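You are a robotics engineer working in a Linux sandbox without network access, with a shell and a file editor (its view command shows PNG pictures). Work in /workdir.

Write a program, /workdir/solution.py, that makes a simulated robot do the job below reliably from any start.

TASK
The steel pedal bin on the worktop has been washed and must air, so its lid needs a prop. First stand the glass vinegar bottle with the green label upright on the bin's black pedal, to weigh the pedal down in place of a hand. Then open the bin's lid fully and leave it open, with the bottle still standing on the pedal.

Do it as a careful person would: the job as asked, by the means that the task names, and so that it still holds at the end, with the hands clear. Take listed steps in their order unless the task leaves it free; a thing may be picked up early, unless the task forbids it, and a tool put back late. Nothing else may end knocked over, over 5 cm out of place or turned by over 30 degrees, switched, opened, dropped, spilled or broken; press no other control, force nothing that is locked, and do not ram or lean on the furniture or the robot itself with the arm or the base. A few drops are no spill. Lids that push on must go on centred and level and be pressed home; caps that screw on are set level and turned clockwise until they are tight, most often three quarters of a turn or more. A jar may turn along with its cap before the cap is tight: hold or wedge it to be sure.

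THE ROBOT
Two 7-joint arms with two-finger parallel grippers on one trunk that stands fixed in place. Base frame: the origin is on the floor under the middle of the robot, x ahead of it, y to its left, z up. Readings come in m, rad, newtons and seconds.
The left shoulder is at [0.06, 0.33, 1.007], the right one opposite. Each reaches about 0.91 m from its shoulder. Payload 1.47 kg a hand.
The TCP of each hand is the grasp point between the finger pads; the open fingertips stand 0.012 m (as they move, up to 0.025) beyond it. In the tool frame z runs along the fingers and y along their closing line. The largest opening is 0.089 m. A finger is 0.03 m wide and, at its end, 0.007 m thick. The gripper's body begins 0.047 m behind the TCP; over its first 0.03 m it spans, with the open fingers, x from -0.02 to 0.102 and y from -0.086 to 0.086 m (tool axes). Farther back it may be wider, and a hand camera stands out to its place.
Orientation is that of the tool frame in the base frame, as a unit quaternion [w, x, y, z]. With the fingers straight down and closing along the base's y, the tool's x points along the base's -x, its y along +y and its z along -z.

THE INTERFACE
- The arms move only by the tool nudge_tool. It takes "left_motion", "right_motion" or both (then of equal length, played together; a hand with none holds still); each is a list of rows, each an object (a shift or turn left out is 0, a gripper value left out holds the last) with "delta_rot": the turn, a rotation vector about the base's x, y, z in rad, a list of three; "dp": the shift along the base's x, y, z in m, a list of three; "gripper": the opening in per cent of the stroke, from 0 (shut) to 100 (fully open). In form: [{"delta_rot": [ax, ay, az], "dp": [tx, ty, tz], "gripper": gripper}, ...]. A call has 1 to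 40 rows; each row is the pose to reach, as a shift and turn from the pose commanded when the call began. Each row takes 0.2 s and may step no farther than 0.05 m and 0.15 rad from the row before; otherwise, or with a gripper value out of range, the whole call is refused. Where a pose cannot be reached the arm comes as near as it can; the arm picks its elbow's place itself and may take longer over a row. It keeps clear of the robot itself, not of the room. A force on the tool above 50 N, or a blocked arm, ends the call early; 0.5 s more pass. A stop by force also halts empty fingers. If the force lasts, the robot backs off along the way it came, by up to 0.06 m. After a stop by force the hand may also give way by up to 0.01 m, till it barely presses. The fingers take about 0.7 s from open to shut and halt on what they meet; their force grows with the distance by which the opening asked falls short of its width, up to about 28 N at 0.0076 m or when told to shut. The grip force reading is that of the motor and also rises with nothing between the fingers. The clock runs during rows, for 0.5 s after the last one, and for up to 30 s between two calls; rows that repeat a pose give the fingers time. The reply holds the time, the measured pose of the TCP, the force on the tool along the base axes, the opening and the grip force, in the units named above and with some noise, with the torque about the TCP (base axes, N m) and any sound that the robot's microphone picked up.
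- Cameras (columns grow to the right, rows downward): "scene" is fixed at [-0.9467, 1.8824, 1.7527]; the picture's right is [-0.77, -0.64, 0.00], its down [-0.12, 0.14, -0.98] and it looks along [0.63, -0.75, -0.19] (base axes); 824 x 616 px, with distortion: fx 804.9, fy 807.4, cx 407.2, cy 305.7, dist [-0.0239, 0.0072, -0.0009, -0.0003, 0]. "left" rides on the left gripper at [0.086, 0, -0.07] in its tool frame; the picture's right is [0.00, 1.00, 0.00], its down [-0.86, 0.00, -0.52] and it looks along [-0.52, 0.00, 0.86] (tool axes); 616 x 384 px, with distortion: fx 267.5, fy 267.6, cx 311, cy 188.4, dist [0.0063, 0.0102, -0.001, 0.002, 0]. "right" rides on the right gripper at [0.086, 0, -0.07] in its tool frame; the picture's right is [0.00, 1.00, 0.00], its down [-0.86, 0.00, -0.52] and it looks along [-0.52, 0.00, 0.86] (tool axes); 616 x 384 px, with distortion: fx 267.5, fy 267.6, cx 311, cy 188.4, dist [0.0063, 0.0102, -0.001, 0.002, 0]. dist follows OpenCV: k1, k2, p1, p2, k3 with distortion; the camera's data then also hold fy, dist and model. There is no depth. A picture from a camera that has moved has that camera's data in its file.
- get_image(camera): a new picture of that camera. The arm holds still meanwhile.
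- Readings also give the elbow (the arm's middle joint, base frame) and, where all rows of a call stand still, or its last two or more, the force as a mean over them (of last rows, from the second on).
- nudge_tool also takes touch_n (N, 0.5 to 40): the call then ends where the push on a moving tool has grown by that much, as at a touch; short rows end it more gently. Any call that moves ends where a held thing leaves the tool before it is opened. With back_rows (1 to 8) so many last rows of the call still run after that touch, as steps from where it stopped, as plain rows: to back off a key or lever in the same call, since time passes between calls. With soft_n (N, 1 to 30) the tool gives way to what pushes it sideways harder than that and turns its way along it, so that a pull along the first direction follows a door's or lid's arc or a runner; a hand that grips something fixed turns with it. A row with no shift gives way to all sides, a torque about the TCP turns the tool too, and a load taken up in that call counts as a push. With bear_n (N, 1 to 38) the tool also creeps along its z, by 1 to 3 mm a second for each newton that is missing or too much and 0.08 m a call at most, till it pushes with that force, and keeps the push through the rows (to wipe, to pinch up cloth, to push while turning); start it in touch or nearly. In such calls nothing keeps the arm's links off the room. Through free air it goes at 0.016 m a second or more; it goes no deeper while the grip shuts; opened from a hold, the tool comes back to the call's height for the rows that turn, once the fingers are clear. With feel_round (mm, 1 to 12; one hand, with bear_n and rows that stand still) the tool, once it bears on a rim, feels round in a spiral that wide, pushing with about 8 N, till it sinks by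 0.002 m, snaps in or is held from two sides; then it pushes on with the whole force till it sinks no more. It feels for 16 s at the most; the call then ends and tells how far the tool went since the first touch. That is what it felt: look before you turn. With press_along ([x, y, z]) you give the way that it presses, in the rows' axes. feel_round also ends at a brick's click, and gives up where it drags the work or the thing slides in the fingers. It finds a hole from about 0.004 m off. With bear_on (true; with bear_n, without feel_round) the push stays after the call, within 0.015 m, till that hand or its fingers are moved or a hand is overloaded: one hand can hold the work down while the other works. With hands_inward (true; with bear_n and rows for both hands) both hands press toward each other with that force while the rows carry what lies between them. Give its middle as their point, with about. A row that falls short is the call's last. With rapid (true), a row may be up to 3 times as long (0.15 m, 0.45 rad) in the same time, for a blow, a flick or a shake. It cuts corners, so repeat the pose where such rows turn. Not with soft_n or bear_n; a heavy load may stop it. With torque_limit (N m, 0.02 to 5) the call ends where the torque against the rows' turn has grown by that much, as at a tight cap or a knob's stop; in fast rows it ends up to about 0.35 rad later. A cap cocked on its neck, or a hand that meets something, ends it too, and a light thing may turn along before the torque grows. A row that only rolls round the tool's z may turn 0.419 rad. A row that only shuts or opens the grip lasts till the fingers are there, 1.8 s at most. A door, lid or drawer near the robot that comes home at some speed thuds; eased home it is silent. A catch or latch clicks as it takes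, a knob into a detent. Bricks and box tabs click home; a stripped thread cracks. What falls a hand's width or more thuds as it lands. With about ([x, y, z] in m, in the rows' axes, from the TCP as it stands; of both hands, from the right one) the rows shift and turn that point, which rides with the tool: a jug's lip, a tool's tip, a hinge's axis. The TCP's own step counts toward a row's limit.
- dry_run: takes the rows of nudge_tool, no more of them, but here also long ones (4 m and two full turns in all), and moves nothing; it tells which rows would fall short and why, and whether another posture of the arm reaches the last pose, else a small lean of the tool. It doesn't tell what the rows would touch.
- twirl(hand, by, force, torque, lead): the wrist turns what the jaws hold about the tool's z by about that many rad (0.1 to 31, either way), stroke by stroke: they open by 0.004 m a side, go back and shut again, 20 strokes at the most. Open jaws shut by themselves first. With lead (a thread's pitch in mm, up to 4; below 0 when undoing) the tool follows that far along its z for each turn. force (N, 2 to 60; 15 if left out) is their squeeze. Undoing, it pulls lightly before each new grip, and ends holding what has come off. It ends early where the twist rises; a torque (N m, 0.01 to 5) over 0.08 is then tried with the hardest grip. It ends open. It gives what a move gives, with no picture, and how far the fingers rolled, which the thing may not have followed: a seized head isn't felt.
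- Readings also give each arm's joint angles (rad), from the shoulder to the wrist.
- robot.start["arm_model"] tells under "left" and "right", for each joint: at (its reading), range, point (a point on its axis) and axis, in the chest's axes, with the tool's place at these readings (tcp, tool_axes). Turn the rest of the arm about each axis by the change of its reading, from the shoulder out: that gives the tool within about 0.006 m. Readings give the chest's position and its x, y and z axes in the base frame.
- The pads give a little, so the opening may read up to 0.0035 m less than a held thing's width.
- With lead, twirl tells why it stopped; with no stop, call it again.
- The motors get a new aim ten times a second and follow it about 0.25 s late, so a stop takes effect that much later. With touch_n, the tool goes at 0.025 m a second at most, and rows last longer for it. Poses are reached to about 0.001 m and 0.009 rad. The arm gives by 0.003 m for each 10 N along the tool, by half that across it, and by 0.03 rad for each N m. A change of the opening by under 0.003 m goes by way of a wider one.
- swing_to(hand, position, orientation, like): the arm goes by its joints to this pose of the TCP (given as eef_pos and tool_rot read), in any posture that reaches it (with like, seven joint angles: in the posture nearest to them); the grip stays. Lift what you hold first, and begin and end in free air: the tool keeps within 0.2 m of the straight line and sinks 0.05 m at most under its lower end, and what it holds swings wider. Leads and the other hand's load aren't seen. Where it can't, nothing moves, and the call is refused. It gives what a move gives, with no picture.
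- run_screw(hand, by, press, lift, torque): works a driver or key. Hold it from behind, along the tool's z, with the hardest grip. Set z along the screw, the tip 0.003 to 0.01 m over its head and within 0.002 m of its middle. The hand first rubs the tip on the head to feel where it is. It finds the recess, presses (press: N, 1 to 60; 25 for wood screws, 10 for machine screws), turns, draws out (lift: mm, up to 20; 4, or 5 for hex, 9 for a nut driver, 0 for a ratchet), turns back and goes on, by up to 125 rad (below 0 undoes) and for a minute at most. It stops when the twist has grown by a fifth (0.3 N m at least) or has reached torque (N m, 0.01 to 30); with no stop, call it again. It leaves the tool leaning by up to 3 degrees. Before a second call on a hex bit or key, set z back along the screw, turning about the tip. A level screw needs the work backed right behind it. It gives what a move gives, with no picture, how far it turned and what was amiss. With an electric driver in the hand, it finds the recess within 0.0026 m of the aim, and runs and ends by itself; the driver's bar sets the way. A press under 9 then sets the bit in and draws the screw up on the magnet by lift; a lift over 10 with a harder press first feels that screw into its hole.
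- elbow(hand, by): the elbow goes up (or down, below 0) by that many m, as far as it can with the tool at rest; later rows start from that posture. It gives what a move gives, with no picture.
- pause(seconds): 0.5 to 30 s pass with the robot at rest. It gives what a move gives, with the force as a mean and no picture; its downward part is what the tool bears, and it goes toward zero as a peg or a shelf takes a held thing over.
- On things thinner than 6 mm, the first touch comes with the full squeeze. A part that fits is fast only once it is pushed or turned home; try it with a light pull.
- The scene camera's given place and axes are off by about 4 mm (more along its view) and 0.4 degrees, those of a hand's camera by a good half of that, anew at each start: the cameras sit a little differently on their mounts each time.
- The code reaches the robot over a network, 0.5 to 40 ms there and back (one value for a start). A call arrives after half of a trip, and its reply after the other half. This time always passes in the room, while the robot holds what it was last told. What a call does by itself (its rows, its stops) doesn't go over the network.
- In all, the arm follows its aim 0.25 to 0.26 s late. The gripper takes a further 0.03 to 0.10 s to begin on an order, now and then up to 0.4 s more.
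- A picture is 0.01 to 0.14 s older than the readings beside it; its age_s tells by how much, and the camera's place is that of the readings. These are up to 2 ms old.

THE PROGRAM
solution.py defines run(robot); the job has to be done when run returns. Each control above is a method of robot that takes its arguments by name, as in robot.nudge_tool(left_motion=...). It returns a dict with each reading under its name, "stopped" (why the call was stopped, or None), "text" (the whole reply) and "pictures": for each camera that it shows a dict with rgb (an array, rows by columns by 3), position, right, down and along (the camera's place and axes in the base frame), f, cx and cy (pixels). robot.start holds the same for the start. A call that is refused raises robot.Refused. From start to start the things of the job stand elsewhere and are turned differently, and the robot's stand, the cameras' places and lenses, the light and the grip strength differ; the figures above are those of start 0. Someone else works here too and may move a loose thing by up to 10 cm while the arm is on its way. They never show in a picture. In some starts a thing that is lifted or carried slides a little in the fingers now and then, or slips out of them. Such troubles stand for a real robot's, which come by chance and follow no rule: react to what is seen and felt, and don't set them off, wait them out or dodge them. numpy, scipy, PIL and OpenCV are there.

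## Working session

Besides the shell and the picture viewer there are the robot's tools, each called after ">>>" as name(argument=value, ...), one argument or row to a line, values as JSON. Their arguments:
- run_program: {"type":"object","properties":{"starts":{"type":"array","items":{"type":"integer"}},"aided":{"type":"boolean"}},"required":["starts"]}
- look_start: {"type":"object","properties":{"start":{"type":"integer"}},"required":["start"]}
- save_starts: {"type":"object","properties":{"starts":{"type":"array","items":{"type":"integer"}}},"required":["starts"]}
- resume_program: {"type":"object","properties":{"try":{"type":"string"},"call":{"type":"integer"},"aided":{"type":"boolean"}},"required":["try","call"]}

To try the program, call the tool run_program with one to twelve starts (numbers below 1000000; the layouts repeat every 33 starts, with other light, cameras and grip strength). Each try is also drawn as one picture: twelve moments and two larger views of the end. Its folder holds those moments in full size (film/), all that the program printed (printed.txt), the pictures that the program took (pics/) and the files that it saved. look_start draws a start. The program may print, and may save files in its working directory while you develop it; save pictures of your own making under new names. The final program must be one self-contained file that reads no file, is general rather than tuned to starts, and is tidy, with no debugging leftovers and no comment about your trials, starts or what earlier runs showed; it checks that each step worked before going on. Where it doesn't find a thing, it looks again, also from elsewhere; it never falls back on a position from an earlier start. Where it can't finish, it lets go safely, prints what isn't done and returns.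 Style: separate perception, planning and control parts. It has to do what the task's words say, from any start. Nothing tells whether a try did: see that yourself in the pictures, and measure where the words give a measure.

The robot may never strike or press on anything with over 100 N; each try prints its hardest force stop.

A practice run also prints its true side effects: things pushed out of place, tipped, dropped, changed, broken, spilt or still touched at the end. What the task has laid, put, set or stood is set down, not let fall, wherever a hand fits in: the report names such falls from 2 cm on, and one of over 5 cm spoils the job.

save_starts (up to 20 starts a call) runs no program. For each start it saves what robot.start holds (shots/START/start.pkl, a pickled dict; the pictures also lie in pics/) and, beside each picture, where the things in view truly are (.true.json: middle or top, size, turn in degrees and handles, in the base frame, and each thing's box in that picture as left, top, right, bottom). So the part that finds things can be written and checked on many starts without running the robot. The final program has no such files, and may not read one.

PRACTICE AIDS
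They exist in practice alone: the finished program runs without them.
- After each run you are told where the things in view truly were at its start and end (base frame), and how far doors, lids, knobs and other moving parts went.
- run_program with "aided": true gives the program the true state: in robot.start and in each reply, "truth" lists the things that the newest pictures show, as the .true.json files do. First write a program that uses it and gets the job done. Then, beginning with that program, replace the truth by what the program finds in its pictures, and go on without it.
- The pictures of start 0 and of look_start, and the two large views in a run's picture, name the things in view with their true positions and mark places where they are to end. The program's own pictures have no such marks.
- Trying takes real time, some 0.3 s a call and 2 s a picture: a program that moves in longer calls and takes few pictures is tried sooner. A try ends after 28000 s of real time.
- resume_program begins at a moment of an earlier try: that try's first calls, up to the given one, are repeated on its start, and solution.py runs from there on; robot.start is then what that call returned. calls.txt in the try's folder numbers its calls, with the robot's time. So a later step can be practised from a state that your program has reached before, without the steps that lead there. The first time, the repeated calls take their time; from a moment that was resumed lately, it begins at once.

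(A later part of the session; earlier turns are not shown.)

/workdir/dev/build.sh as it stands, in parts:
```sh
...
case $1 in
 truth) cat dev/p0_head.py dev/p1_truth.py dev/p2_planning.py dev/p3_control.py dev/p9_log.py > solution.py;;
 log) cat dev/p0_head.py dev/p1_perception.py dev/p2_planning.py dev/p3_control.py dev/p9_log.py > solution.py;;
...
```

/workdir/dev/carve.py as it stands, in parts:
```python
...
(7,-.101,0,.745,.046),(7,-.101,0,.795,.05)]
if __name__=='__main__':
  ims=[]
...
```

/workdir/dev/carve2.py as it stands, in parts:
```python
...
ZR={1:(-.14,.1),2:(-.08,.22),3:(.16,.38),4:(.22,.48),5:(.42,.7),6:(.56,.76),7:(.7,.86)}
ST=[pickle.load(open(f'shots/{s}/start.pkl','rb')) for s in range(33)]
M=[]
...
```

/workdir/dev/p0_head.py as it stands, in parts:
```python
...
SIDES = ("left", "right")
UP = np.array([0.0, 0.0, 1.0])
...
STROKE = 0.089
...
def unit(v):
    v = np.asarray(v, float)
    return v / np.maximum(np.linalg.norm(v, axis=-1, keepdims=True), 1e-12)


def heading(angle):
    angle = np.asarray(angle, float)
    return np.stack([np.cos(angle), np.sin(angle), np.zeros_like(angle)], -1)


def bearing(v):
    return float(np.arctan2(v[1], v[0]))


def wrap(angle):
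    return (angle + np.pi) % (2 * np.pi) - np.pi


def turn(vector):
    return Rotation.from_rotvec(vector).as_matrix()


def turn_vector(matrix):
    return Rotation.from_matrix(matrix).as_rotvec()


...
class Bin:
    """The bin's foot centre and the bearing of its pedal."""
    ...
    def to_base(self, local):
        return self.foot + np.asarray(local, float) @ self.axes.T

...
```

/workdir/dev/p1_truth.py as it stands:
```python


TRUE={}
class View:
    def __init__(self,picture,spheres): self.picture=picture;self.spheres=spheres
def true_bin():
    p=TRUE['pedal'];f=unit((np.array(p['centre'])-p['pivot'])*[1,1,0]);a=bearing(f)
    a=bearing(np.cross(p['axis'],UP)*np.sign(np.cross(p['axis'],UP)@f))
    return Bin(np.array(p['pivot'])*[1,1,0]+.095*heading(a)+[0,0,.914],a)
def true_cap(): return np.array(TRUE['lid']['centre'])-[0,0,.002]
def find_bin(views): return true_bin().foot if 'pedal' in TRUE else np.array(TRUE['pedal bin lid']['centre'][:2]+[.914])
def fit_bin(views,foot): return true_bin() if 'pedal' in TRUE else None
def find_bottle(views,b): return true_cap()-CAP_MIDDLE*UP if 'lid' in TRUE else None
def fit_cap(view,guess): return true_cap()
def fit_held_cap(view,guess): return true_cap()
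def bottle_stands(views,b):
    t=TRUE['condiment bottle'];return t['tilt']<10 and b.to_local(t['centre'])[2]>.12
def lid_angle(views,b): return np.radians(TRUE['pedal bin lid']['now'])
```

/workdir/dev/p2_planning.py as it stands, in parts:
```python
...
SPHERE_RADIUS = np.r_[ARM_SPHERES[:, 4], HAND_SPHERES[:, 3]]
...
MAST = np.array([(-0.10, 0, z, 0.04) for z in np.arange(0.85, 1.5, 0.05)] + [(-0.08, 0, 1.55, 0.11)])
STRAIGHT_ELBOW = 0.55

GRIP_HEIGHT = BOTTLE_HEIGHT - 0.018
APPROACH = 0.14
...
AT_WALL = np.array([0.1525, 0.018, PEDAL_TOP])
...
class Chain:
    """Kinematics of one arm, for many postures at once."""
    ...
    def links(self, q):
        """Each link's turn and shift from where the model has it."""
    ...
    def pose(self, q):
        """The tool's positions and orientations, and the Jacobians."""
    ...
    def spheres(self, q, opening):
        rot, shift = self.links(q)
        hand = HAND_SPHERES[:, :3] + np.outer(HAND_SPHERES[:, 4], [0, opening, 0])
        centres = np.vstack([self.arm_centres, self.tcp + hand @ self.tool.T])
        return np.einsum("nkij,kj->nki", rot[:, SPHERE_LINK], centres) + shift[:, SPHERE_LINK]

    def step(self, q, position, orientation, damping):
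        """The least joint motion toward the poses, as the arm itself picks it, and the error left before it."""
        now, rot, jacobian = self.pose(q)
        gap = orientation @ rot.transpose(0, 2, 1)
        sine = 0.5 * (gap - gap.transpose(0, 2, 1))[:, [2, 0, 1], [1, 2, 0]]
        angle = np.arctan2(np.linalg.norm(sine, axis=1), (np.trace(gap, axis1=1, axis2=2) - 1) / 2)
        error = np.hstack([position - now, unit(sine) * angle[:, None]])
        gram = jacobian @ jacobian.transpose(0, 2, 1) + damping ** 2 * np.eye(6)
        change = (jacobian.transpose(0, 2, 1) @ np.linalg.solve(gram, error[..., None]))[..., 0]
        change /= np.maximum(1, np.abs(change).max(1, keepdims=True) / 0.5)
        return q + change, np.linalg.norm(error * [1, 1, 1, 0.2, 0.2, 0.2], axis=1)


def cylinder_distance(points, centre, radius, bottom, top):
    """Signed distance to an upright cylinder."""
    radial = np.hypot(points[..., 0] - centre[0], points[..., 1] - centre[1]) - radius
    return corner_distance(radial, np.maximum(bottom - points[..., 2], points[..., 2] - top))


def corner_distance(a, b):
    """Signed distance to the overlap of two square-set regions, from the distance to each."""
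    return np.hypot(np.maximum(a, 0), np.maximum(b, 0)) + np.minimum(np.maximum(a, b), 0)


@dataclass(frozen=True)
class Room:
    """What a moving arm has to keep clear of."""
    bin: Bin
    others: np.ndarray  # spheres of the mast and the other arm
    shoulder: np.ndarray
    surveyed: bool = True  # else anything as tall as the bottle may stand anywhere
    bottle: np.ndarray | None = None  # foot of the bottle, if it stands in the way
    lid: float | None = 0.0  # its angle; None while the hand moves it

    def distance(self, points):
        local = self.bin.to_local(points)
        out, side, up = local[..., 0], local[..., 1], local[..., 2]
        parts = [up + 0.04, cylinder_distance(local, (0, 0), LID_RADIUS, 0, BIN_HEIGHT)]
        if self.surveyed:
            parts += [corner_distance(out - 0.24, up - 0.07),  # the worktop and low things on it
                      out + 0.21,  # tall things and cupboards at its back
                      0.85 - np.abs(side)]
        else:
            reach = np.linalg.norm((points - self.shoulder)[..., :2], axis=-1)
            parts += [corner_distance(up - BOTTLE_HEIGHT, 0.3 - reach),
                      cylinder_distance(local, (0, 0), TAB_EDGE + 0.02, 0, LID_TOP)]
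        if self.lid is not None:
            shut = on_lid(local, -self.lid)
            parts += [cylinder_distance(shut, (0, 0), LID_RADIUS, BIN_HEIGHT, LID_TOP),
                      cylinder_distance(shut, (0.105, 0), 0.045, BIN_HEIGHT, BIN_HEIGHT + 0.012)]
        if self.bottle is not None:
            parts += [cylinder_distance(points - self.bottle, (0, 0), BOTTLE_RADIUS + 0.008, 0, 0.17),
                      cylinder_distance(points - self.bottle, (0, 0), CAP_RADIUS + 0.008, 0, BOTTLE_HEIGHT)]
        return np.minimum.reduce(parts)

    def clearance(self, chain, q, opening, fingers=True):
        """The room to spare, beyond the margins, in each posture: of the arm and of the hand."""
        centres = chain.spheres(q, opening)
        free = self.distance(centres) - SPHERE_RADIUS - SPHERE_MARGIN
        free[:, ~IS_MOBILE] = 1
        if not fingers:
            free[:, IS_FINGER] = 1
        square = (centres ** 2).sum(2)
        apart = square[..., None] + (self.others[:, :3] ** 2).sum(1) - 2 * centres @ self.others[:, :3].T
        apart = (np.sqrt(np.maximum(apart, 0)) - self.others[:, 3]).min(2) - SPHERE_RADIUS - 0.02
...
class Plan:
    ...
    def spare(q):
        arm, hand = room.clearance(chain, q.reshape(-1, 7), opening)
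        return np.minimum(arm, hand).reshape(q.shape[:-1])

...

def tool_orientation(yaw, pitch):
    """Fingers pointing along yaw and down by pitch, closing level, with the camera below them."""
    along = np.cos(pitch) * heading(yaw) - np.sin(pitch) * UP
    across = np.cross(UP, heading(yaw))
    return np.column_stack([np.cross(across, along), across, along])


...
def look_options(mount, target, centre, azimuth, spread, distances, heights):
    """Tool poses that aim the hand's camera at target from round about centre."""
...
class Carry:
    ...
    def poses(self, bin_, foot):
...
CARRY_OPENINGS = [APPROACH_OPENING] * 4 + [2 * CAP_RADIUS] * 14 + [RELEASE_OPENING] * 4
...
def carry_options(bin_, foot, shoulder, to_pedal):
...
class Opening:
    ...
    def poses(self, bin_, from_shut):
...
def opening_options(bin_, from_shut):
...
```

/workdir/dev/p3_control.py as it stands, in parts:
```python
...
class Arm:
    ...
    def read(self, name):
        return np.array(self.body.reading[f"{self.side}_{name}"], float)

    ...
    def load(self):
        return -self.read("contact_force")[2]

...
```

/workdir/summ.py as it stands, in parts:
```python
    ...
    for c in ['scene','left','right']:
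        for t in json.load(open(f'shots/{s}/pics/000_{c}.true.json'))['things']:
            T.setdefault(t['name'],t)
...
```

```bash
cd /workdir; for s in 0 7 23; do echo == $s; grep -E " swing |REFUSED" runs/010_start$s/log.txt | sed 's/F \[.*\] w / w /; s/ B \[.*//' | cut -c1-420; done
```

```text
== 0
1 t2 swing l survey_bin>look_at>travel p [0.348, 0.3596, 1.3167]  w 0.0889 q [1.27, -0.62, -0.48, 1.41, -0.65, 2.18, -2.03] ('like', [1.31, -0.64, -0.48, 1.41, -0.67, 2.19, -2.01], '')
3 t3 swing l find_bottle>look_at>travel p [0.3149, 0.3009, 1.314]  w 0.0889 q [1.34, -0.68, -0.37, 1.48, -0.55, 2.16, -2.2] ('like', [1.38, -0.69, -0.38, 1.48, -0.57, 2.18, -2.18], '')
5 t11 swing l weigh_pedal>plan_carry>travel p [0.3707, 0.3245, 1.2784]  w 0.0889 q [1.32, -0.9, -0.39, 1.81, -0.74, 1.86, -2.31] ('like', [1.36, -0.92, -0.4, 1.8, -0.77, 1.89, -2.28], '')
6 t12 swing l weigh_pedal>plan_carry>travel p [0.4072, 0.3171, 1.246]  w 0.0889 q [1.33, -1.13, -0.42, 2.13, -0.96, 1.58, -2.38] ('like', [1.38, -1.15, -0.42, 2.12, -0.99, 1.62, -2.36], '')
61 t92 swing l open_lid>plan_opening>travel p [0.3524, 0.4924, 1.2591]  w 0.0 q [-0.67, -0.69, -0.19, 2.04, -2.54, -0.86, -0.79] ('like', [0.93, -1.62, -0.37, 2.46, -1.28, 1.39, -2.47], 'MISS time_s: 91.5\nleft_eef_pos: [0.3524, 0.4924, 1.2591]\nleft_tool_rot: [0.534, -0.11, 0.835, 0.07]\nleft_contact_force: [0.7, -0.4, 0.0]\nleft_wrist_torque: [0.0, -0.04, -0.02]\nleft_gripper_width: 0.0\nleft_')
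62 t93 swing l open_lid>plan_opening>travel p [0.3936, 0.4428, 1.4033]  w 0.0 q [-0.36, -0.83, -0.22, 2.08, -2.23, -0.39, -1.15] ('like', [-0.34, -0.84, -0.23, 2.08, -2.26, -0.37, -1.14], '')
63 t94 swing l open_lid>plan_opening>travel p [0.3559, 0.443, 1.5092]  w 0.0 q [-0.03, -0.98, -0.26, 2.12, -1.95, 0.1, -1.49] ('like', [-0.01, -0.98, -0.26, 2.12, -1.97, 0.11, -1.48], '')
64 t95 swing l open_lid>plan_opening>travel p [0.3246, 0.4987, 1.5125]  w 0.0 q [0.28, -1.12, -0.3, 2.16, -1.68, 0.56, -1.81] ('like', [0.31, -1.13, -0.29, 2.16, -1.68, 0.6, -1.82], '')
65 t96 swing l open_lid>plan_opening>travel p [0.3401, 0.5338, 1.4148]  w 0.0 q [0.63, -1.27, -0.33, 2.2, -1.39, 1.08, -2.17] ('like', [0.64, -1.28, -0.33, 2.2, -1.4, 1.08, -2.17], '')
66 t98 swing l open_lid>plan_opening>travel p [0.3532, 0.4931, 1.2652]  w 0.0 q [0.93, -1.41, -0.37, 2.25, -1.09, 1.53, -2.52] ('like', [0.97, -1.42, -0.36, 2.24, -1.11, 1.57, -2.51], '')
80 t145 swing l open_lid>look_at>travel p [0.4171, 0.4613, 1.4089]  w 0.0 q [1.05, -0.92, -0.39, 1.71, -1.07, 1.52, -2.45] ('like', [1.1, -0.93, -0.38, 1.71, -1.11, 1.56, -2.43], '')
81 t146 swing l open_lid>look_at>travel p [0.2881, 0.4264, 1.3467]  w 0.0 q [0.94, -0.93, -0.22, 1.64, -0.72, 2.01, -2.52] ('like', [0.97, -0.93, -0.22, 1.63, -0.73, 2.02, -2.51], '')
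== 7
1 t1 swing l survey_bin>look_at>travel p [0.357, 0.2646, 1.3159]  w 0.0887 q [1.7, -0.72, -0.52, 1.42, -0.65, 2.13, -2.51] ('like', [1.73, -0.73, -0.52, 1.42, -0.67, 2.14, -2.49], '')  
3 t3 swing r find_bottle>look_at>travel p [0.3481, -0.3117, 1.2335]  w 0.0888 q [1.13, -0.61, -0.6, 1.63, -0.27, 2.02, -2.03] ('like', [1.16, -0.62, -0.61, 1.63, -0.29, 2.03, -2.02], '')  
4 t4 swing r find_bottle>look_at>travel p [0.3692, -0.2946, 1.2396]  w 0.0888 q [1.13, -0.49, -0.69, 1.54, -0.17, 2.01, -1.47] ('like', [1.17, -0.51, -0.7, 1.54, -0.19, 2.01, -1.44], '')  
5 t6 swing r find_bottle>look_at>travel p [0.3911, -0.2788, 1.247]  w 0.0888 q [1.17, -0.4, -0.78, 1.45, -0.08, 2.0, -0.88] ('like', [1.19, -0.4, -0.79, 1.45, -0.09, 1.99, -0.87], '')  
6 t7 swing r find_bottle>look_at>travel p [0.4137, -0.2613, 1.2548]  w 0.0888 q [1.15, -0.27, -0.86, 1.36, 0.03, 1.98, -0.32] ('like', [1.21, -0.3, -0.88, 1.36, 0.0, 1.98, -0.29], '')
7 t8 swing r find_bottle>look_at>travel p [0.4356, -0.2427, 1.2659]  w 0.0888 q [1.15, -0.17, -0.92, 1.27, 0.12, 1.96, 0.26] ('like', [1.23, -0.19, -0.98, 1.27, 0.1, 1.96, 0.28], '')
8 t10 swing r find_bottle>look_at>travel p [0.4557, -0.2235, 1.2787]  w 0.0888 q [1.05, -0.05, -0.91, 1.18, 0.23, 1.95, 0.84] ('like', [1.25, -0.08, -1.07, 1.18, 0.2, 1.94, 0.86], 'MISS time_s: 9.7\nleft_eef_pos: [0.3566, 0.2648, 1.3156]\nleft_tool_rot: [0.12, 0.108, 0.987, -0.013]\nleft_contact_force: [-0.2, -0.7, -0.1]\nleft_wrist_torque: [0.0, 0.01, -0.02]\nleft_gripper_width: 0.0887\nl')
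9 t11 swing r find_bottle>look_at>travel p [0.4733, -0.2001, 1.2928]  w 0.0888 q [1.01, 0.02, -0.89, 1.09, 0.28, 1.93, 1.44] ('like', [1.27, 0.03, -1.16, 1.09, 0.29, 1.92, 1.43], 'MISS time_s: 11.0\nleft_eef_pos: [0.3565, 0.2647, 1.3157]\nleft_tool_rot: [0.12, 0.108, 0.987, -0.013]\nleft_contact_force: [0.0, 0.6, 0.3]\nleft_wrist_torque: [0.02, -0.03, -0.03]\nleft_gripper_width: 0.0887\nl')
10 t12 swing r find_bottle>look_at>travel p [0.4879, -0.1735, 1.3087]  w 0.0888 q [1.31, 0.14, -1.28, 1.0, 0.4, 1.91, 2.0] ('like', [1.29, 0.14, -1.25, 1.0, 0.39, 1.91, 2.0], '')
11 t14 swing r find_bottle>look_at>travel p [0.4982, -0.1396, 1.3239]  w 0.0888 q [1.27, 0.25, -1.31, 0.9, 0.49, 1.9, 2.58] ('like', [1.31, 0.25, -1.34, 0.91, 0.49, 1.89, 2.58], '')
13 t21 swing l weigh_pedal>plan_carry>make_way>travel p [0.3265, 0.3306, 1.2298]  w 0.0887 q [1.53, -0.9, -0.57, 1.69, -0.55, 2.19, -2.33] ('like', [1.56, -0.92, -0.57, 1.69, -0.56, 2.2, -2.3], '')
14 t22 swing r weigh_pedal>plan_carry>travel p [0.5863, -0.1578, 1.2842]  w 0.0888 q [1.07, 0.59, -1.68, 0.94, 1.04, 1.88, 2.64] ('like', [1.08, 0.58, -1.68, 0.94, 1.03, 1.87, 2.64], '')
15 t23 swing r weigh_pedal>plan_carry>travel p [0.6705, -0.1886, 1.2699]  w 0.0888 q [0.92, 0.87, -1.96, 0.98, 1.47, 1.79, 2.7] ('like', [0.88, 0.91, -2.04, 0.97, 1.57, 1.84, 2.7], '')
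16 t24 swing r weigh_pedal>plan_carry>travel p [0.744, -0.1917, 1.2468]  w 0.0888 q [0.74, 1.19, -2.29, 1.0, 1.97, 1.75, 2.74] ('like', [0.69, 1.25, -2.4, 1.01, 2.11, 1.81, 2.76], 'MISS time_s: 24.5\nleft_eef_pos: [0.327, 0.3303, 1.2301]\nleft_tool_rot: [-0.001, 0.001, 1.0, 0.001]\nleft_contact_force: [-0.3, 0.2, 0.1]\nleft_wrist_torque: [-0.01, 0.02, 0.01]\nleft_gripper_width: 0.0887\nlef')
61 t92 swing r open_lid>plan_opening>make_way>travel p [0.5283, -0.0607, 1.2249]  w 0.0526 q [1.71, 0.8, -2.12, 1.59, 1.31, 1.71, 1.91] ('like', [1.45, 1.09, -2.29, 1.58, 1.65, 2.03, 1.89], 'MISS time_s: 92.1\nleft_eef_pos: [0.3273, 0.3299, 1.2299]\nleft_tool_rot: [-0.001, 0.001, 1.0, 0.001]\nleft_contact_force: [0.1, -1.2, 0.2]\nleft_wrist_torque: [-0.02, -0.01, 0.01]\nleft_gripper_width: 0.0887\nl')
62 t94 swing r open_lid>plan_opening>make_way>travel p [0.522, -0.1036, 1.1636]  w 0.0526 q [1.65, 0.59, -1.91, 1.61, 1.07, 1.73, 1.35] ('like', [1.64, 0.61, -1.92, 1.6, 1.1, 1.75, 1.35], '')
63 t96 swing r open_lid>plan_opening>make_way>travel p [0.4954, -0.1298, 1.1242]  w 0.0526 q [1.57, 0.43, -1.73, 1.62, 0.9, 1.8, 0.78] ('like', [1.57, 0.42, -1.72, 1.62, 0.88, 1.79, 0.78], '')
64 t97 swing r open_lid>plan_opening>make_way>travel p [0.4601, -0.1502, 1.1078]  w 0.0526 q [1.49, 0.24, -1.53, 1.64, 0.69, 1.85, 0.21] ('like', [1.49, 0.23, -1.52, 1.64, 0.67, 1.84, 0.22], '')
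65 t98 swing r open_lid>plan_opening>make_way>travel p [0.4247, -0.1726, 1.1108]  w 0.0526 q [1.36, 0.02, -1.24, 1.66, 0.45, 1.87, -0.33] ('like', [1.42, 0.03, -1.32, 1.66, 0.46, 1.88, -0.34], '')
66 t100 swing r open_lid>plan_opening>make_way>travel p [0.3942, -0.2004, 1.1275]  w 0.0526 q [1.33, -0.16, -1.1, 1.68, 0.25, 1.92, -0.9] ('like', [1.35, -0.16, -1.12, 1.67, 0.25, 1.92, -0.9], '')
67 t101 swing r open_lid>plan_opening>make_way>travel p [0.3704, -0.2355, 1.1542]  w 0.0526 q [1.23, -0.33, -0.89, 1.69, 0.06, 1.96, -1.49] ('like', [1.28, -0.35, -0.92, 1.69, 0.04, 1.96, -1.47], '')
68 t102 swing r open_lid>plan_opening>make_way>travel p [0.3498, -0.2788, 1.1883]  w 0.0526 q [1.18, -0.52, -0.71, 1.7, -0.16, 2.0, -2.05] ('like', [1.21, -0.54, -0.72, 1.71, -0.17, 2.0, -2.03], '')
69 t104 swing r open_lid>plan_opening>make_way>travel p [0.327, -0.3304, 1.2301]  w 0.0526 q [1.12, -0.73, -0.52, 1.72, -0.37, 2.04, -2.6] ('like', [1.14, -0.73, -0.52, 1.72, -0.38, 2.05, -2.59], '')
71 t108 swing l open_lid>plan_opening>travel p [0.333, 0.2554, 1.3063]  w 0.0 q [1.09, -0.7, -0.18, 1.72, -0.58, 1.86, -2.21] ('like', [1.11, -0.7, -0.19, 1.72, -0.58, 1.87, -2.2], '')
72 t109 swing l open_lid>plan_opening>travel p [0.3772, 0.1463, 1.3206]  w 0.0 q [0.66, -0.5, 0.19, 1.74, -0.61, 1.54, -2.08] ('like', [0.68, -0.51, 0.19, 1.75, -0.62, 1.54, -2.07], '')
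73 t110 swing l open_lid>plan_opening>travel p [0.4546, 0.0493, 1.2657]  w 0.0 q [0.25, -0.31, 0.56, 1.77, -0.66, 1.23, -1.94] ('like', [0.25, -0.31, 0.57, 1.78, -0.66, 1.22, -1.95], '')
87 t158 swing r open_lid>look_at>travel p [0.3791, -0.162, 1.3053]  w 0.0526 q [1.26, -0.41, -0.42, 1.46, -0.35, 1.81, -2.62] ('like', [1.21, -0.4, -0.39, 1.46, -0.33, 1.8, -2.63], '')
88 t159 swing r open_lid>look_at>travel p [0.3644, 0.0421, 1.3477]  w 0.0526 q [1.34, -0.09, -0.29, 1.19, -0.29, 1.57, -2.66] ('like', [1.31, -0.09, -0.26, 1.19, -0.29, 1.56, -2.67], '')
== 23
1 t2 swing l survey_bin>look_at>travel p [0.2749, 0.3668, 1.2788]  w 0.0887 q [1.24, -0.83, -0.37, 1.61, -0.53, 2.28, -2.0] ('like', [1.28, -0.84, -0.37, 1.6, -0.54, 2.3, -1.98], '')
2 t3 swing l survey_bin>look_at>travel p [0.2162, 0.3794, 1.317]  w 0.0887 q [1.01, -0.77, -0.17, 1.51, -0.54, 2.4, -1.63] ('like', [1.03, -0.78, -0.18, 1.51, -0.55, 2.41, -1.62], '')
4 t4 swing l find_bottle>look_at>travel p [0.1776, 0.3963, 1.3159]  w 0.0887 q [0.48, -0.74, -0.11, 1.5, -0.38, 2.4, -1.16] ('like', [0.49, -0.74, -0.11, 1.5, -0.38, 2.4, -1.16], '')
5 t6 swing l find_bottle>look_at>travel p [0.1539, 0.3997, 1.3149]  w 0.0887 q [-0.03, -0.71, -0.06, 1.48, -0.23, 2.4, -0.68] ('like', [-0.03, -0.71, -0.06, 1.49, -0.23, 2.4, -0.69], '')
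6 t7 swing l find_bottle>look_at>travel p [0.1472, 0.4027, 1.3136]  w 0.0887 q [-0.56, -0.68, 0.0, 1.47, -0.07, 2.39, -0.23] ('like', [-0.55, -0.67, 0.0, 1.47, -0.07, 2.39, -0.22], '')
7 t8 swing l find_bottle>look_at>travel p [0.1495, 0.4198, 1.3125]  w 0.0887 q [-1.03, -0.64, 0.04, 1.46, 0.08, 2.39, 0.28] ('like', [-1.07, -0.64, 0.06, 1.46, 0.09, 2.39, 0.25], '')
8 t9 swing l find_bottle>look_at>travel p [0.1434, 0.4548, 1.3122]  w 0.0887 q [-1.56, -0.61, 0.1, 1.45, 0.24, 2.38, 0.74] ('like', [-1.59, -0.61, 0.11, 1.45, 0.24, 2.38, 0.72], '')
9 t11 swing l find_bottle>look_at>travel p [0.1152, 0.4999, 1.3136]  w 0.0887 q [-2.15, -0.58, 0.19, 1.44, 0.41, 2.39, 1.17] ('like', [-2.12, -0.58, 0.17, 1.43, 0.4, 2.38, 1.19], '')
11 t21 swing l weigh_pedal>plan_carry>travel p [0.1341, 0.5336, 1.2603]  w 0.0887 q [-1.83, -0.51, 0.16, 1.61, 0.34, 2.24, 1.66] ('like', [-1.81, -0.51, 0.14, 1.61, 0.33, 2.23, 1.67], '')
12 t23 swing l weigh_pedal>plan_carry>travel p [0.1783, 0.5495, 1.1926]  w 0.0887 q [-1.42, -0.44, 0.07, 1.79, 0.25, 2.08, 2.17] ('like', [-1.46, -0.45, 0.09, 1.79, 0.26, 2.08, 2.16], '')
13 t24 swing l weigh_pedal>plan_carry>travel p [0.2151, 0.4923, 1.2111]  w 0.0887 q [-1.18, -0.72, 0.08, 1.93, 0.22, 1.93, 2.51] ('like', [-1.18, -0.72, 0.08, 1.93, 0.22, 1.93, 2.51], '')
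14 t25 swing l weigh_pedal>plan_carry>travel p [0.2303, 0.4339, 1.2269]  w 0.0887 q [-0.96, -0.99, 0.1, 2.06, 0.21, 1.79, 2.83] ('like', [-0.95, -0.99, 0.09, 2.06, 0.2, 1.79, 2.84], '')
15 t30 swing l weigh_pedal>plan_carry>travel p [0.278, 0.2041, 1.246]  w 0.0887 q [1.09, -0.57, -0.01, 1.81, 2.6, -1.44, 0.84] ('like', [-0.46, -1.31, 0.27, 2.23, 0.56, 1.52, 2.84], 'MISS time_s: 29.7\nleft_eef_pos: [0.278, 0.2041, 1.246]\nleft_tool_rot: [0.341, 0.084, 0.936, -0.028]\nleft_contact_force: [0.3, -0.3, -0.1]\nleft_wrist_torque: [-0.01, -0.01, -0.02]\nleft_gripper_width: 0.0887')
16 t31 swing l weigh_pedal>plan_carry>travel p [0.3921, 0.235, 1.3415]  w 0.0887 q [0.84, -0.65, 0.0, 1.87, 2.28, -0.95, 1.07] ('like', [0.85, -0.65, -0.0, 1.88, 2.27, -0.94, 1.08], '')
17 t32 swing l weigh_pedal>plan_carry>travel p [0.4243, 0.2635, 1.4639]  w 0.0887 q [0.6, -0.73, 0.02, 1.93, 1.97, -0.44, 1.3] ('like', [0.62, -0.74, 0.01, 1.95, 1.94, -0.44, 1.32], '')
18 t34 swing l weigh_pedal>plan_carry>travel p [0.3967, 0.2465, 1.5355]  w 0.0887 q [0.38, -0.83, 0.02, 2.01, 1.63, 0.06, 1.55] ('like', [0.39, -0.83, 0.02, 2.01, 1.6, 0.06, 1.57], '')
19 t35 swing l weigh_pedal>plan_carry>travel p [0.3666, 0.1998, 1.5085]  w 0.0887 q [0.16, -0.91, 0.03, 2.09, 1.28, 0.55, 1.8] ('like', [0.15, -0.91, 0.03, 2.08, 1.27, 0.56, 1.81], '')
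20 t36 swing l weigh_pedal>plan_carry>travel p [0.3474, 0.1892, 1.3925]  w 0.0887 q [-0.08, -1.0, 0.04, 2.15, 0.94, 1.06, 2.05] ('like', [-0.08, -1.0, 0.04, 2.15, 0.94, 1.06, 2.05], '')
21 t38 swing l weigh_pedal>plan_carry>travel p [0.2957, 0.2418, 1.2464]  w 0.0887 q [-0.3, -1.09, 0.05, 2.23, 0.6, 1.55, 2.3] ('like', [-0.31, -1.08, 0.05, 2.22, 0.61, 1.56, 2.29], '')
69 t110 swing l open_lid>plan_opening>travel p [0.1513, 0.6002, 1.2597]  w 0.0002 q [-1.01, -0.8, -0.61, 2.13, 0.7, 1.58, 1.71] ('like', [-0.58, -1.09, -0.72, 2.18, 0.38, 1.36, 2.01], 'MISS time_s: 110.5\nleft_eef_pos: [0.1513, 0.6002, 1.2597]\nleft_tool_rot: [0.536, -0.001, 0.844, 0.0]\nleft_contact_force: [0.4, -1.0, -0.8]\nleft_wrist_torque: [0.0, 0.01, -0.01]\nleft_gripper_width: 0.0002\nl')
70 t111 swing l open_lid>plan_opening>travel p [0.1505, 0.5946, 1.2661]  w 0.0002 q [-0.91, -0.75, -0.68, 2.04, 0.69, 1.69, 1.65] ('like', [-0.7, -0.89, -0.74, 2.06, 0.55, 1.58, 1.78], 'MISS time_s: 111.3\nleft_eef_pos: [0.1505, 0.5946, 1.2661]\nleft_tool_rot: [0.532, 0.063, 0.844, -0.03]\nleft_contact_force: [0.1, 0.2, -0.4]\nleft_wrist_torque: [0.03, -0.02, 0.04]\nleft_gripper_width: 0.0002\n')
71 t112 swing l open_lid>plan_opening>travel p [0.1526, 0.6075, 1.2596]  w 0.0002 q [-0.77, -0.64, -0.8, 1.95, 0.7, 1.79, 1.57] ('like', [-0.38, -0.97, -0.87, 1.99, 0.41, 1.58, 1.85], 'MISS time_s: 112.2\nleft_eef_pos: [0.1526, 0.6075, 1.2596]\nleft_tool_rot: [0.531, 0.111, 0.837, -0.07]\nleft_contact_force: [0.3, 1.0, 0.5]\nleft_wrist_torque: [-0.01, -0.04, 0.04]\nleft_gripper_width: 0.0002\n')
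72 t113 swing l open_lid>plan_opening>travel p [0.1518, 0.5997, 1.2601]  w 0.0002 q [-1.01, -0.8, -0.61, 2.13, 0.7, 1.58, 1.71] ('like', [-0.58, -1.09, -0.72, 2.18, 0.38, 1.36, 2.01], 'MISS time_s: 113.2\nleft_eef_pos: [0.1518, 0.5997, 1.2601]\nleft_tool_rot: [0.537, 0.0, 0.844, 0.0]\nleft_contact_force: [-0.2, 0.4, -0.4]\nleft_wrist_torque: [-0.03, 0.02, 0.02]\nleft_gripper_width: 0.0002\nlef')
73 t114 swing l open_lid>plan_opening>travel p [0.1519, 0.5998, 1.2601]  w 0.0002 q [-1.01, -0.8, -0.61, 2.13, 0.7, 1.58, 1.71] ('like', [-0.47, -1.18, -0.72, 2.18, 0.26, 1.32, 2.11], 'MISS time_s: 113.9\nleft_eef_pos: [0.1519, 0.5998, 1.2601]\nleft_tool_rot: [0.537, 0.001, 0.844, 0.0]\nleft_contact_force: [0.3, -0.5, 0.6]\nleft_wrist_torque: [0.01, 0.01, -0.01]\nleft_gripper_width: 0.0002\nle')
74 t115 swing l open_lid>plan_opening>travel p [0.1533, 0.5904, 1.2503]  w 0.0002 q [-0.93, -0.98, -0.56, 2.23, 0.54, 1.41, 1.93] ('like', [-0.8, -1.06, -0.6, 2.24, 0.43, 1.35, 2.03], 'MISS time_s: 114.9\nleft_eef_pos: [0.1533, 0.5904, 1.2503]\nleft_tool_rot: [0.507, -0.059, 0.86, 0.026]\nleft_contact_force: [0.1, -0.1, 0.5]\nleft_wrist_torque: [0.01, -0.02, 0.03]\nleft_gripper_width: 0.0002\n')
75 t116 swing l open_lid>plan_opening>travel p [0.1527, 0.5926, 1.2601]  w 0.0002 q [-1.02, -1.05, -0.5, 2.31, 0.58, 1.29, 1.97] ('like', [-0.59, -1.31, -0.59, 2.35, 0.16, 1.12, 2.35], 'MISS time_s: 115.8\nleft_eef_pos: [0.1527, 0.5926, 1.2601]\nleft_tool_rot: [0.531, -0.108, 0.837, 0.07]\nleft_contact_force: [0.9, -0.2, -0.5]\nleft_wrist_torque: [0.0, 0.0, 0.0]\nleft_gripper_width: 0.0002\nlef')
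76 t117 swing l open_lid>plan_opening>travel p [0.1639, 0.5803, 1.2521]  w 0.0002 q [-1.65, -0.79, -0.21, 2.18, 0.86, 1.73, 1.65] ('like', [-1.62, -0.8, -0.23, 2.19, 0.84, 1.71, 1.66], '')
77 t118 swing l open_lid>plan_opening>travel p [0.1521, 0.6002, 1.2596]  w 0.0002 q [-2.11, -0.54, -0.01, 2.06, 1.08, 2.09, 1.36] ('like', [-2.21, -0.54, 0.04, 2.06, 1.11, 2.13, 1.34], '')
90 t165 swing l open_lid>look_at>travel p [0.2084, 0.6146, 1.3998]  w 0.0002 q [-2.01, -0.38, 0.09, 1.45, 1.12, 2.07, 1.72] ('like', [-2.02, -0.37, 0.09, 1.44, 1.12, 2.08, 1.72], '')
91 t166 swing l open_lid>look_at>travel p [0.0784, 0.6, 1.3459]  w 0.0002 q [-2.02, -0.25, -0.03, 1.22, 0.65, 2.31, 1.51] ('like', [-2.07, -0.24, 0.01, 1.21, 0.66, 2.32, 1.51], '')
```

```bash
cd /workdir; python3 - <<'E'
p='dev/p2_planning.py';s=open(p).read()
old=s[s.index('@dataclass(frozen=True)\nclass Plan:'):s.index('def tool_orientation')]
new='''@dataclass(frozen=True)
class Plan:
    side: str
    settings: object
    route: list  # the poses that lead to the option's first pose
    rise: float  # of the elbow, once there
    posture: np.ndarray  # the joints that this should give
    cost: float


def trace(chain, q, positions, orientations, rooms, openings, fingers=True, least=(0.0, 0.0)):
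    """Follow paths as the arm would; return which stay clear, their last postures and their costs."""
    alive = np.arange(len(q))
    travel, strain = np.zeros(len(q)), np.zeros(len(q))
    for t, (room, opening) in enumerate(zip(rooms, openings)):
        before = q
        for _ in range(3):
            q, error = chain.step(q, positions[alive, t], orientations[alive, t])
        limit = np.minimum(q - chain.low, chain.high - q).min(1)
        jump = np.abs(q - before).max(1)
        arm, hand = room.clearance(chain, q, opening, fingers)
        strain = np.maximum(strain, 60 * np.maximum(0, 0.05 - arm) + 100 * np.maximum(0, 0.015 - hand)
                            + 8 * np.maximum(0, 0.3 - limit) + 4 * np.maximum(0, jump - 0.3))
        travel = travel + jump
        keep = (error < 0.002) & (limit > 0.04) & (jump < 0.7) & (arm > least[0]) & (hand > least[1])
        alive, q, travel, strain = alive[keep], q[keep], travel[keep], strain[keep]
        if not len(q):
            break
    return alive, q, strain + 0.15 * travel


def routes(shoulder, start, goal, count=18):
    """Paths between two poses that sweep round the shoulder: straight or bowed, turning either way."""
    share = np.linspace(0, 1, count + 1)[1:]
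    bow = np.minimum(1, 4 * np.minimum(share, 1 - share))[:, None]
    a, b = start[0] - shoulder, goal[0] - shoulder
    sweep = wrap(bearing(b) - bearing(a))
    radial = heading(bearing(a) + share * sweep)
    radius = np.interp(share, (0, 1), (np.hypot(*a[:2]), np.hypot(*b[:2])))[:, None]
    middle = shoulder + radius * radial + (a[2] + share * (b[2] - a[2]))[:, None] * UP
    short = wrap(bearing(goal[1][:, 1]) - bearing(start[1][:, 1]))
    paths = []
    for yaw in (short, short - np.copysign(2 * np.pi, short))[:1 + (abs(short) > 1.5)]:
        rest = turn_vector(turn(-yaw * UP) @ goal[1] @ start[1].T)
        orientations = turn(np.outer(share * yaw, UP)) @ turn(np.outer(share, rest)) @ start[1]
        paths += [(middle + bow * (lift * UP + out * radial), orientations) for lift, out in ROUTE_BOWS]
    return paths


def rank_options(side, chain, q_now, here, options, rooms, openings, fingers=True):
    """Plans that lead from the present posture through an option and stay clear, best first.

    here holds the obstacles and the fingers' opening on the way to an option; rooms and
    openings hold them for each of its poses.
    """
    positions = np.array([[pose[0] for pose in option.poses] for option in options])
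    orientations = np.array([[pose[1] for pose in option.poses] for option in options])
    firsts = np.hstack([positions[:, 0], orientations[:, 0].reshape(-1, 9)]).round(5)
    _, leaders, group = np.unique(firsts, axis=0, return_index=True, return_inverse=True)

    start = [part[0] for part in chain.pose(q_now[None])[:2]]
    ways = [(g, *path) for g, k in enumerate(leaders) for path in routes(chain.shoulder, start, options[k].poses[0])]
    goal, way_positions, way_orientations = (np.array(part) for part in zip(*ways))
    least = [min(0.0, spare[0] - 0.003) for spare in here[0].clearance(chain, q_now[None], here[1])]
    steps = way_positions.shape[1]
    alive, q, cost = trace(chain, np.tile(q_now, (len(ways), 1)), way_positions, way_orientations,
                           [here[0]] * steps, [here[1]] * steps, least=least)
    arrivals = []
    for k in np.argsort(cost):
        if all(goal[way] != goal[alive[k]] or np.abs(q[k] - other).max() > 0.3 for way, other, _, _ in arrivals):
            arrivals.append((alive[k], q[k], 0.0, cost[k]))
    if not arrivals:
        return []
    raised, rise = chain.elbow_raised(np.array([arrival[1] for arrival in arrivals]))
    arrivals += [(way, higher, by, cost + 0.3) for (way, _, _, cost), higher, by in zip(arrivals, raised, rise) if by > 0.02]

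    pairs = [(k, arrival) for arrival in arrivals for k in np.flatnonzero(group.ravel() == goal[arrival[0]])]
    which = np.array([k for k, _ in pairs])
    alive, _, cost = trace(chain, np.array([arrival[1] for _, arrival in pairs]), positions[which],
                           orientations[which], rooms, openings, fingers)
    plans = []
    for index, own_cost in zip(alive, cost):
        k, (way, posture, rise, way_cost) = pairs[index]
        route = list(zip(way_positions[way], way_orientations[way]))
        plans.append(Plan(side, options[k].settings, route, rise, posture, options[k].cost + own_cost + 0.5 * way_cost))
    return sorted(plans, key=lambda plan: plan.cost)


'''
s=s.replace(old,new)
s=s.replace('''    def step(self, q, position, orientation, damping):''','''    def step(self, q, position, orientation):''').replace("damping ** 2 * np.eye(6)","2.5e-5 * np.eye(6)")
s=s.replace('''        return q + change, np.linalg.norm(error * [1, 1, 1, 0.2, 0.2, 0.2], axis=1)
''','''        return q + change, np.linalg.norm(error * [1, 1, 1, 0.2, 0.2, 0.2], axis=1)

    def elbow_height(self, q):
        rot, shift = self.links(q)
        return (rot[:, 3] @ self.point[3] + shift[:, 3])[:, 2]

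    def elbow_raised(self, q):
        """Postures with the same tool poses and a higher elbow, and how much higher it is."""
        position, orientation, _ = self.pose(q)
        first = self.elbow_height(q)
        for _ in range(8):
            free = 0.12 * np.linalg.svd(self.pose(q)[2])[2][:, -1]
            gain = self.elbow_height(q + free) - self.elbow_height(q - free)
            q = self.step(q + free * np.where(np.abs(gain) > 0.008, np.sign(gain), 0)[:, None], position, orientation)[0]
        return q, self.elbow_height(q) - first
''')
s=s.replace("STRAIGHT_ELBOW = 0.55\n","STRAIGHT_ELBOW = 0.55\nROUTE_BOWS = ((0, 0), (0.07, 0), (0.17, 0), (0.05, -0.08), (0.05, 0.1), (0.15, -0.08), (0.17, 0.12))  # up, outward\n")
open(p,'w').write(s)
E
cat > dev/plantest.py <<'E'
import sys,pickle,json,time,os
os.environ['OMP_NUM_THREADS']='1'
exec(open('dev/p0_head.py').read()+open('dev/p1_truth.py').read()+open('dev/p2_planning.py').read())
np.set_printoptions(precision=2,suppress=True,linewidth=200)
def truth(s):
    T={}
    for c in ['scene','left','right']:
        for t in json.load(open(f'shots/{s}/pics/000_{c}.true.json'))['things']: T.setdefault(t['name'],t)
    p=T['pedal'];f=unit((np.array(p['centre'])-p['pivot'])*[1,1,0]);a=round(bearing(f)/(np.pi/4))*np.pi/4
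    return Bin(np.array(p['pivot'])*[1,1,0]+.095*heading(a)+[0,0,.914],a),np.array(T['condiment bottle']['centre'][:2]+[.914])
MOUNT=(np.array([.086,0,-.07]),unit([-.52,0,.86]))
if __name__=='__main__':
  for s in map(int,sys.argv[1:]):
    st=pickle.load(open(f'shots/{s}/start.pkl','rb'));B,foot=truth(s)
    ch={h:Chain(h,st) for h in SIDES};t0=time.time();Q={h:ch[h].at.copy() for h in SIDES}
    def room(h,bin_,**k):
        o=SIDES[1-SIDES.index(h)]
        return Room(bin_,np.vstack([MAST,np.c_[ch[o].spheres(Q[o][None],STROKE)[0],SPHERE_RADIUS]]),ch[h].shoulder,**k)
    def near(p): return sorted(SIDES,key=lambda h:np.linalg.norm(ch[h].shoulder-p))
    def look(tag,bin_,target,centre,az,ds,hs,**k):
        for h in near(centre+ds[0]*heading(az)):
            r=room(h,bin_,**k);P=rank_options(h,ch[h],Q[h],(r,STROKE),look_options(MOUNT,target,centre,az,.5,ds,hs),[r],[STROKE])
            if P: Q[h]=P[0].posture;return '%s %s %.1f'%(tag,h[0],P[0].cost)
        return tag+' NONE'
    def end(h,q,poses):
        for p,R in poses:
            for _ in range(3): q=ch[h].step(q[None],p[None],R[None])[0][0]
        return q
    B0=Bin(B.foot,bearing(ch[near(B.foot)[0]].shoulder-B.foot));o=[]
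    o.append(look('bin',B0,B0.to_base([.1,0,.17]),B.foot,B0.front,(.38,.44,.33),(.45,.52,.6),surveyed=False))
    pl=B.to_base([.08,.15,0]);o.append(look('bot',B,pl+.14*UP,pl,B.front,(.3,.36,.24),(.45,.52,.6),surveyed=False))
    P=[]
    for h in SIDES: P+=rank_options(h,ch[h],Q[h],(room(h,B,bottle=foot),STROKE),carry_options(B,foot,ch[h].shoulder,True),[room(h,B)]*22,CARRY_OPENINGS)[:1]
    if P:
        p=min(P,key=lambda p:p.cost);c=p.settings;Q[p.side]=end(p.side,p.posture,c.poses(B,foot))
        o.append('carry %s %.2f rise %.2f %s'%(p.side[0],p.cost,p.rise,np.degrees([c.pitch,c.swivel,wrap(c.pick_yaw+c.swivel-B.front-np.pi)]).round()))
    else: o.append('carry NONE')
    P=[];bt=B.to_base(AT_WALL)
    for h in SIDES:
        ot=SIDES[1-SIDES.index(h)];keep=Q[ot];Q[ot]=ch[ot].at
        P+=rank_options(h,ch[h],Q[h],(room(h,B,bottle=bt),0),opening_options(B,True),[room(h,B,bottle=bt,lid=None)]*23,[0]*23,False)[:1];Q[ot]=keep
    if P:
        p=min(P,key=lambda p:p.cost);c=p.settings
        o.append('lid %s %.2f rise %.2f %s %.2f'%(p.side[0],p.cost,p.rise,np.degrees([c.skew,c.first_pitch,c.last_pitch]),c.lever))
    else: o.append('lid NONE')
    print(s,'%.0fs'%(time.time()-t0),' | '.join(o),flush=True)
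E
(OMP_NUM_THREADS=1 python3 dev/plantest.py $(seq 0 2 32) > /tmp/o1 2>&1 & OMP_NUM_THREADS=1 python3 dev/plantest.py $(seq 1 2 32) > /tmp/o2 2>&1; wait); cat /tmp/o1 /tmp/o2 | sort -n
```

```text
0 9s bin l 1.4 | bot l 0.0 | carry l 1.52 rise 0.00 [40. 17.  0.] | lid l 0.88 rise 0.00 [15. 25. 10.] 0.20
1 7s bin r 0.4 | bot r 1.5 | carry r 1.83 rise 0.00 [40. 59. -0.] | lid r 0.37 rise 0.00 [ 0. 25. 10.] 0.20
2 8s bin r 0.4 | bot r 2.8 | carry r 1.76 rise 0.00 [50. 67. -0.] | lid r 0.44 rise 0.00 [ 0. 25. 10.] 0.20
3 8s bin l 1.6 | bot l 0.8 | carry l 1.76 rise 0.00 [40. 24.  0.] | lid l 0.87 rise 0.00 [ 0. 38. 10.] 0.20
4 9s bin l 1.8 | bot l 0.0 | carry l 1.38 rise 0.00 [50.  8.  0.] | lid l 0.37 rise 0.00 [ 0. 25. 10.] 0.20
5 7s bin l 1.6 | bot l 0.8 | carry l 1.78 rise 0.00 [40. 29.  0.] | lid l 1.21 rise 0.00 [15. 25. -5.] 0.20
6 9s bin l 1.6 | bot l 0.8 | carry l 2.12 rise 0.00 [30. 31.  0.] | lid l 0.47 rise 0.00 [ 0. 25. 10.] 0.20
7 9s bin l 1.4 | bot r 1.6 | carry NONE | lid l 0.69 rise 0.00 [ 0. 25. -5.] 0.20
8 9s bin l 1.7 | bot l 0.4 | carry l 1.46 rise 0.00 [50. 15.  0.] | lid l 0.42 rise 0.00 [ 0. 25. 10.] 0.20
9 9s bin l 1.6 | bot l 0.0 | carry l 1.26 rise 0.00 [50.  4.  0.] | lid l 0.74 rise 0.00 [15. 25. 10.] 0.20
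10 9s bin r 0.1 | bot r 0.2 | carry r 1.25 rise 0.00 [50.  6.  0.] | lid r 0.48 rise 0.00 [ 0. 25. 10.] 0.20
11 7s bin l 0.5 | bot l 0.8 | carry l 3.96 rise 0.00 [30.  7.  0.] | lid l 1.12 rise 0.00 [-15.  38.  10.] 0.20
12 8s bin r 0.0 | bot r 0.4 | carry r 1.41 rise 0.00 [50. 42.  0.] | lid r 0.68 rise 0.00 [-15.  25.  10.] 0.20
13 8s bin r 0.1 | bot r 0.0 | carry r 1.22 rise 0.00 [50.  2.  0.] | lid r 0.76 rise 0.00 [15. 25. 10.] 0.20
14 6s bin l 1.7 | bot l 0.4 | carry l 1.77 rise 0.00 [40. 33.  0.] | lid l 0.56 rise 0.00 [ 0. 25. 10.] 0.20
15 6s bin l 1.6 | bot l 0.1 | carry l 1.31 rise 0.00 [50.  2.  0.] | lid l 0.69 rise 0.00 [-15.  25.  10.] 0.20
16 6s bin r 0.1 | bot r 0.0 | carry r 1.23 rise 0.00 [50. -5.  0.] | lid r 0.65 rise 0.00 [15. 25. 10.] 0.20
17 6s bin l 1.8 | bot l 0.0 | carry l 1.54 rise 0.00 [40.  3.  0.] | lid l 0.38 rise 0.00 [ 0. 25. 10.] 0.20
18 6s bin l 1.6 | bot l 0.8 | carry l 1.75 rise 0.00 [40. 22.  0.] | lid l 1.25 rise 0.00 [15. 25. -5.] 0.20
19 7s bin l 1.7 | bot l 0.4 | carry l 1.30 rise 0.00 [50.  6.  0.] | lid l 0.43 rise 0.00 [ 0. 25. 10.] 0.20
20 7s bin l 1.6 | bot l 0.0 | carry l 1.39 rise 0.00 [50. 14.  0.] | lid l 0.75 rise 0.00 [-15.  25.  10.] 0.20
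21 6s bin l 1.6 | bot l 0.8 | carry l 1.76 rise 0.00 [40. 24.  0.] | lid l 1.25 rise 0.00 [15. 25. -5.] 0.20
22 7s bin l 0.4 | bot l 2.0 | carry NONE | lid l 4.40 rise 0.00 [-30.  38.  10.] 0.20
23 7s bin l 2.2 | bot l 1.0 | carry l 1.76 rise 0.00 [50. 10.  0.] | lid l 0.30 rise 0.00 [ 0. 25. 10.] 0.20
24 9s bin l 2.0 | bot l 0.4 | carry l 1.34 rise 0.00 [ 50. -12.   0.] | lid l 0.62 rise 0.00 [15. 25. 10.] 0.20
25 7s bin l 1.4 | bot r 1.3 | carry NONE | lid l 0.67 rise 0.00 [-15.  25.  10.] 0.20
26 7s bin r 0.1 | bot r 0.0 | carry r 1.33 rise 0.00 [50. 24.  0.] | lid r 0.70 rise 0.00 [15. 25. 10.] 0.20
27 7s bin r 0.5 | bot r 0.8 | carry r 1.19 rise 0.00 [50. -0. -0.] | lid r 0.40 rise 0.00 [ 0. 25. 10.] 0.20
28 6s bin l 2.5 | bot l 1.1 | carry l 1.81 rise 0.00 [ 50. -33.  15.] | lid l 1.43 rise 0.00 [30. 25. 10.] 0.20
29 6s bin l 1.6 | bot l 0.1 | carry l 1.28 rise 0.00 [50.  7.  0.] | lid l 0.70 rise 0.00 [-15.  25.  10.] 0.20
30 8s bin l 1.4 | bot r 1.6 | carry NONE | lid l 0.69 rise 0.00 [ 0. 25. -5.] 0.20
31 6s bin l 1.4 | bot l 0.4 | carry l 1.81 rise 0.00 [ 50. -34.  15.] | lid l 0.82 rise 0.00 [15. 25. 10.] 0.20
32 8s bin r 0.1 | bot r 0.2 | carry r 1.19 rise 0.00 [50.  3. -0.] | lid r 0.50 rise 0.00 [ 0. 25. 10.] 0.20
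```

```bash
cd /workdir; sed -i 's/    for yaw in (short, short - np.copysign(2 \* np.pi, short))\[:1 + (abs(short) > 1.5)\]:/    for yaw in (short, short - np.copysign(2 * np.pi, short)):/' dev/p2_planning.py; python3 dev/plantest.py 7 22 25 30 11
```

```text
7 7s bin l 1.4 | bot r 1.6 | carry NONE | lid l 0.69 rise 0.00 [ 0. 25. -5.] 0.20
22 7s bin l 0.3 | bot l 0.0 | carry l 1.34 rise 0.00 [ 50. -16.   0.] | lid l 0.66 rise 0.00 [15. 25. 10.] 0.20
25 8s bin l 1.4 | bot r 1.2 | carry r 1.70 rise 0.00 [50. 30. 15.] | lid l 0.67 rise 0.00 [-15.  25.  10.] 0.20
30 8s bin l 1.4 | bot r 1.6 | carry NONE | lid l 0.69 rise 0.00 [ 0. 25. -5.] 0.20
11 9s bin l 0.5 | bot l 0.4 | carry l 1.28 rise 0.00 [50. -8.  0.] | lid l 0.43 rise 0.00 [ 0. 25. 10.] 0.20
```

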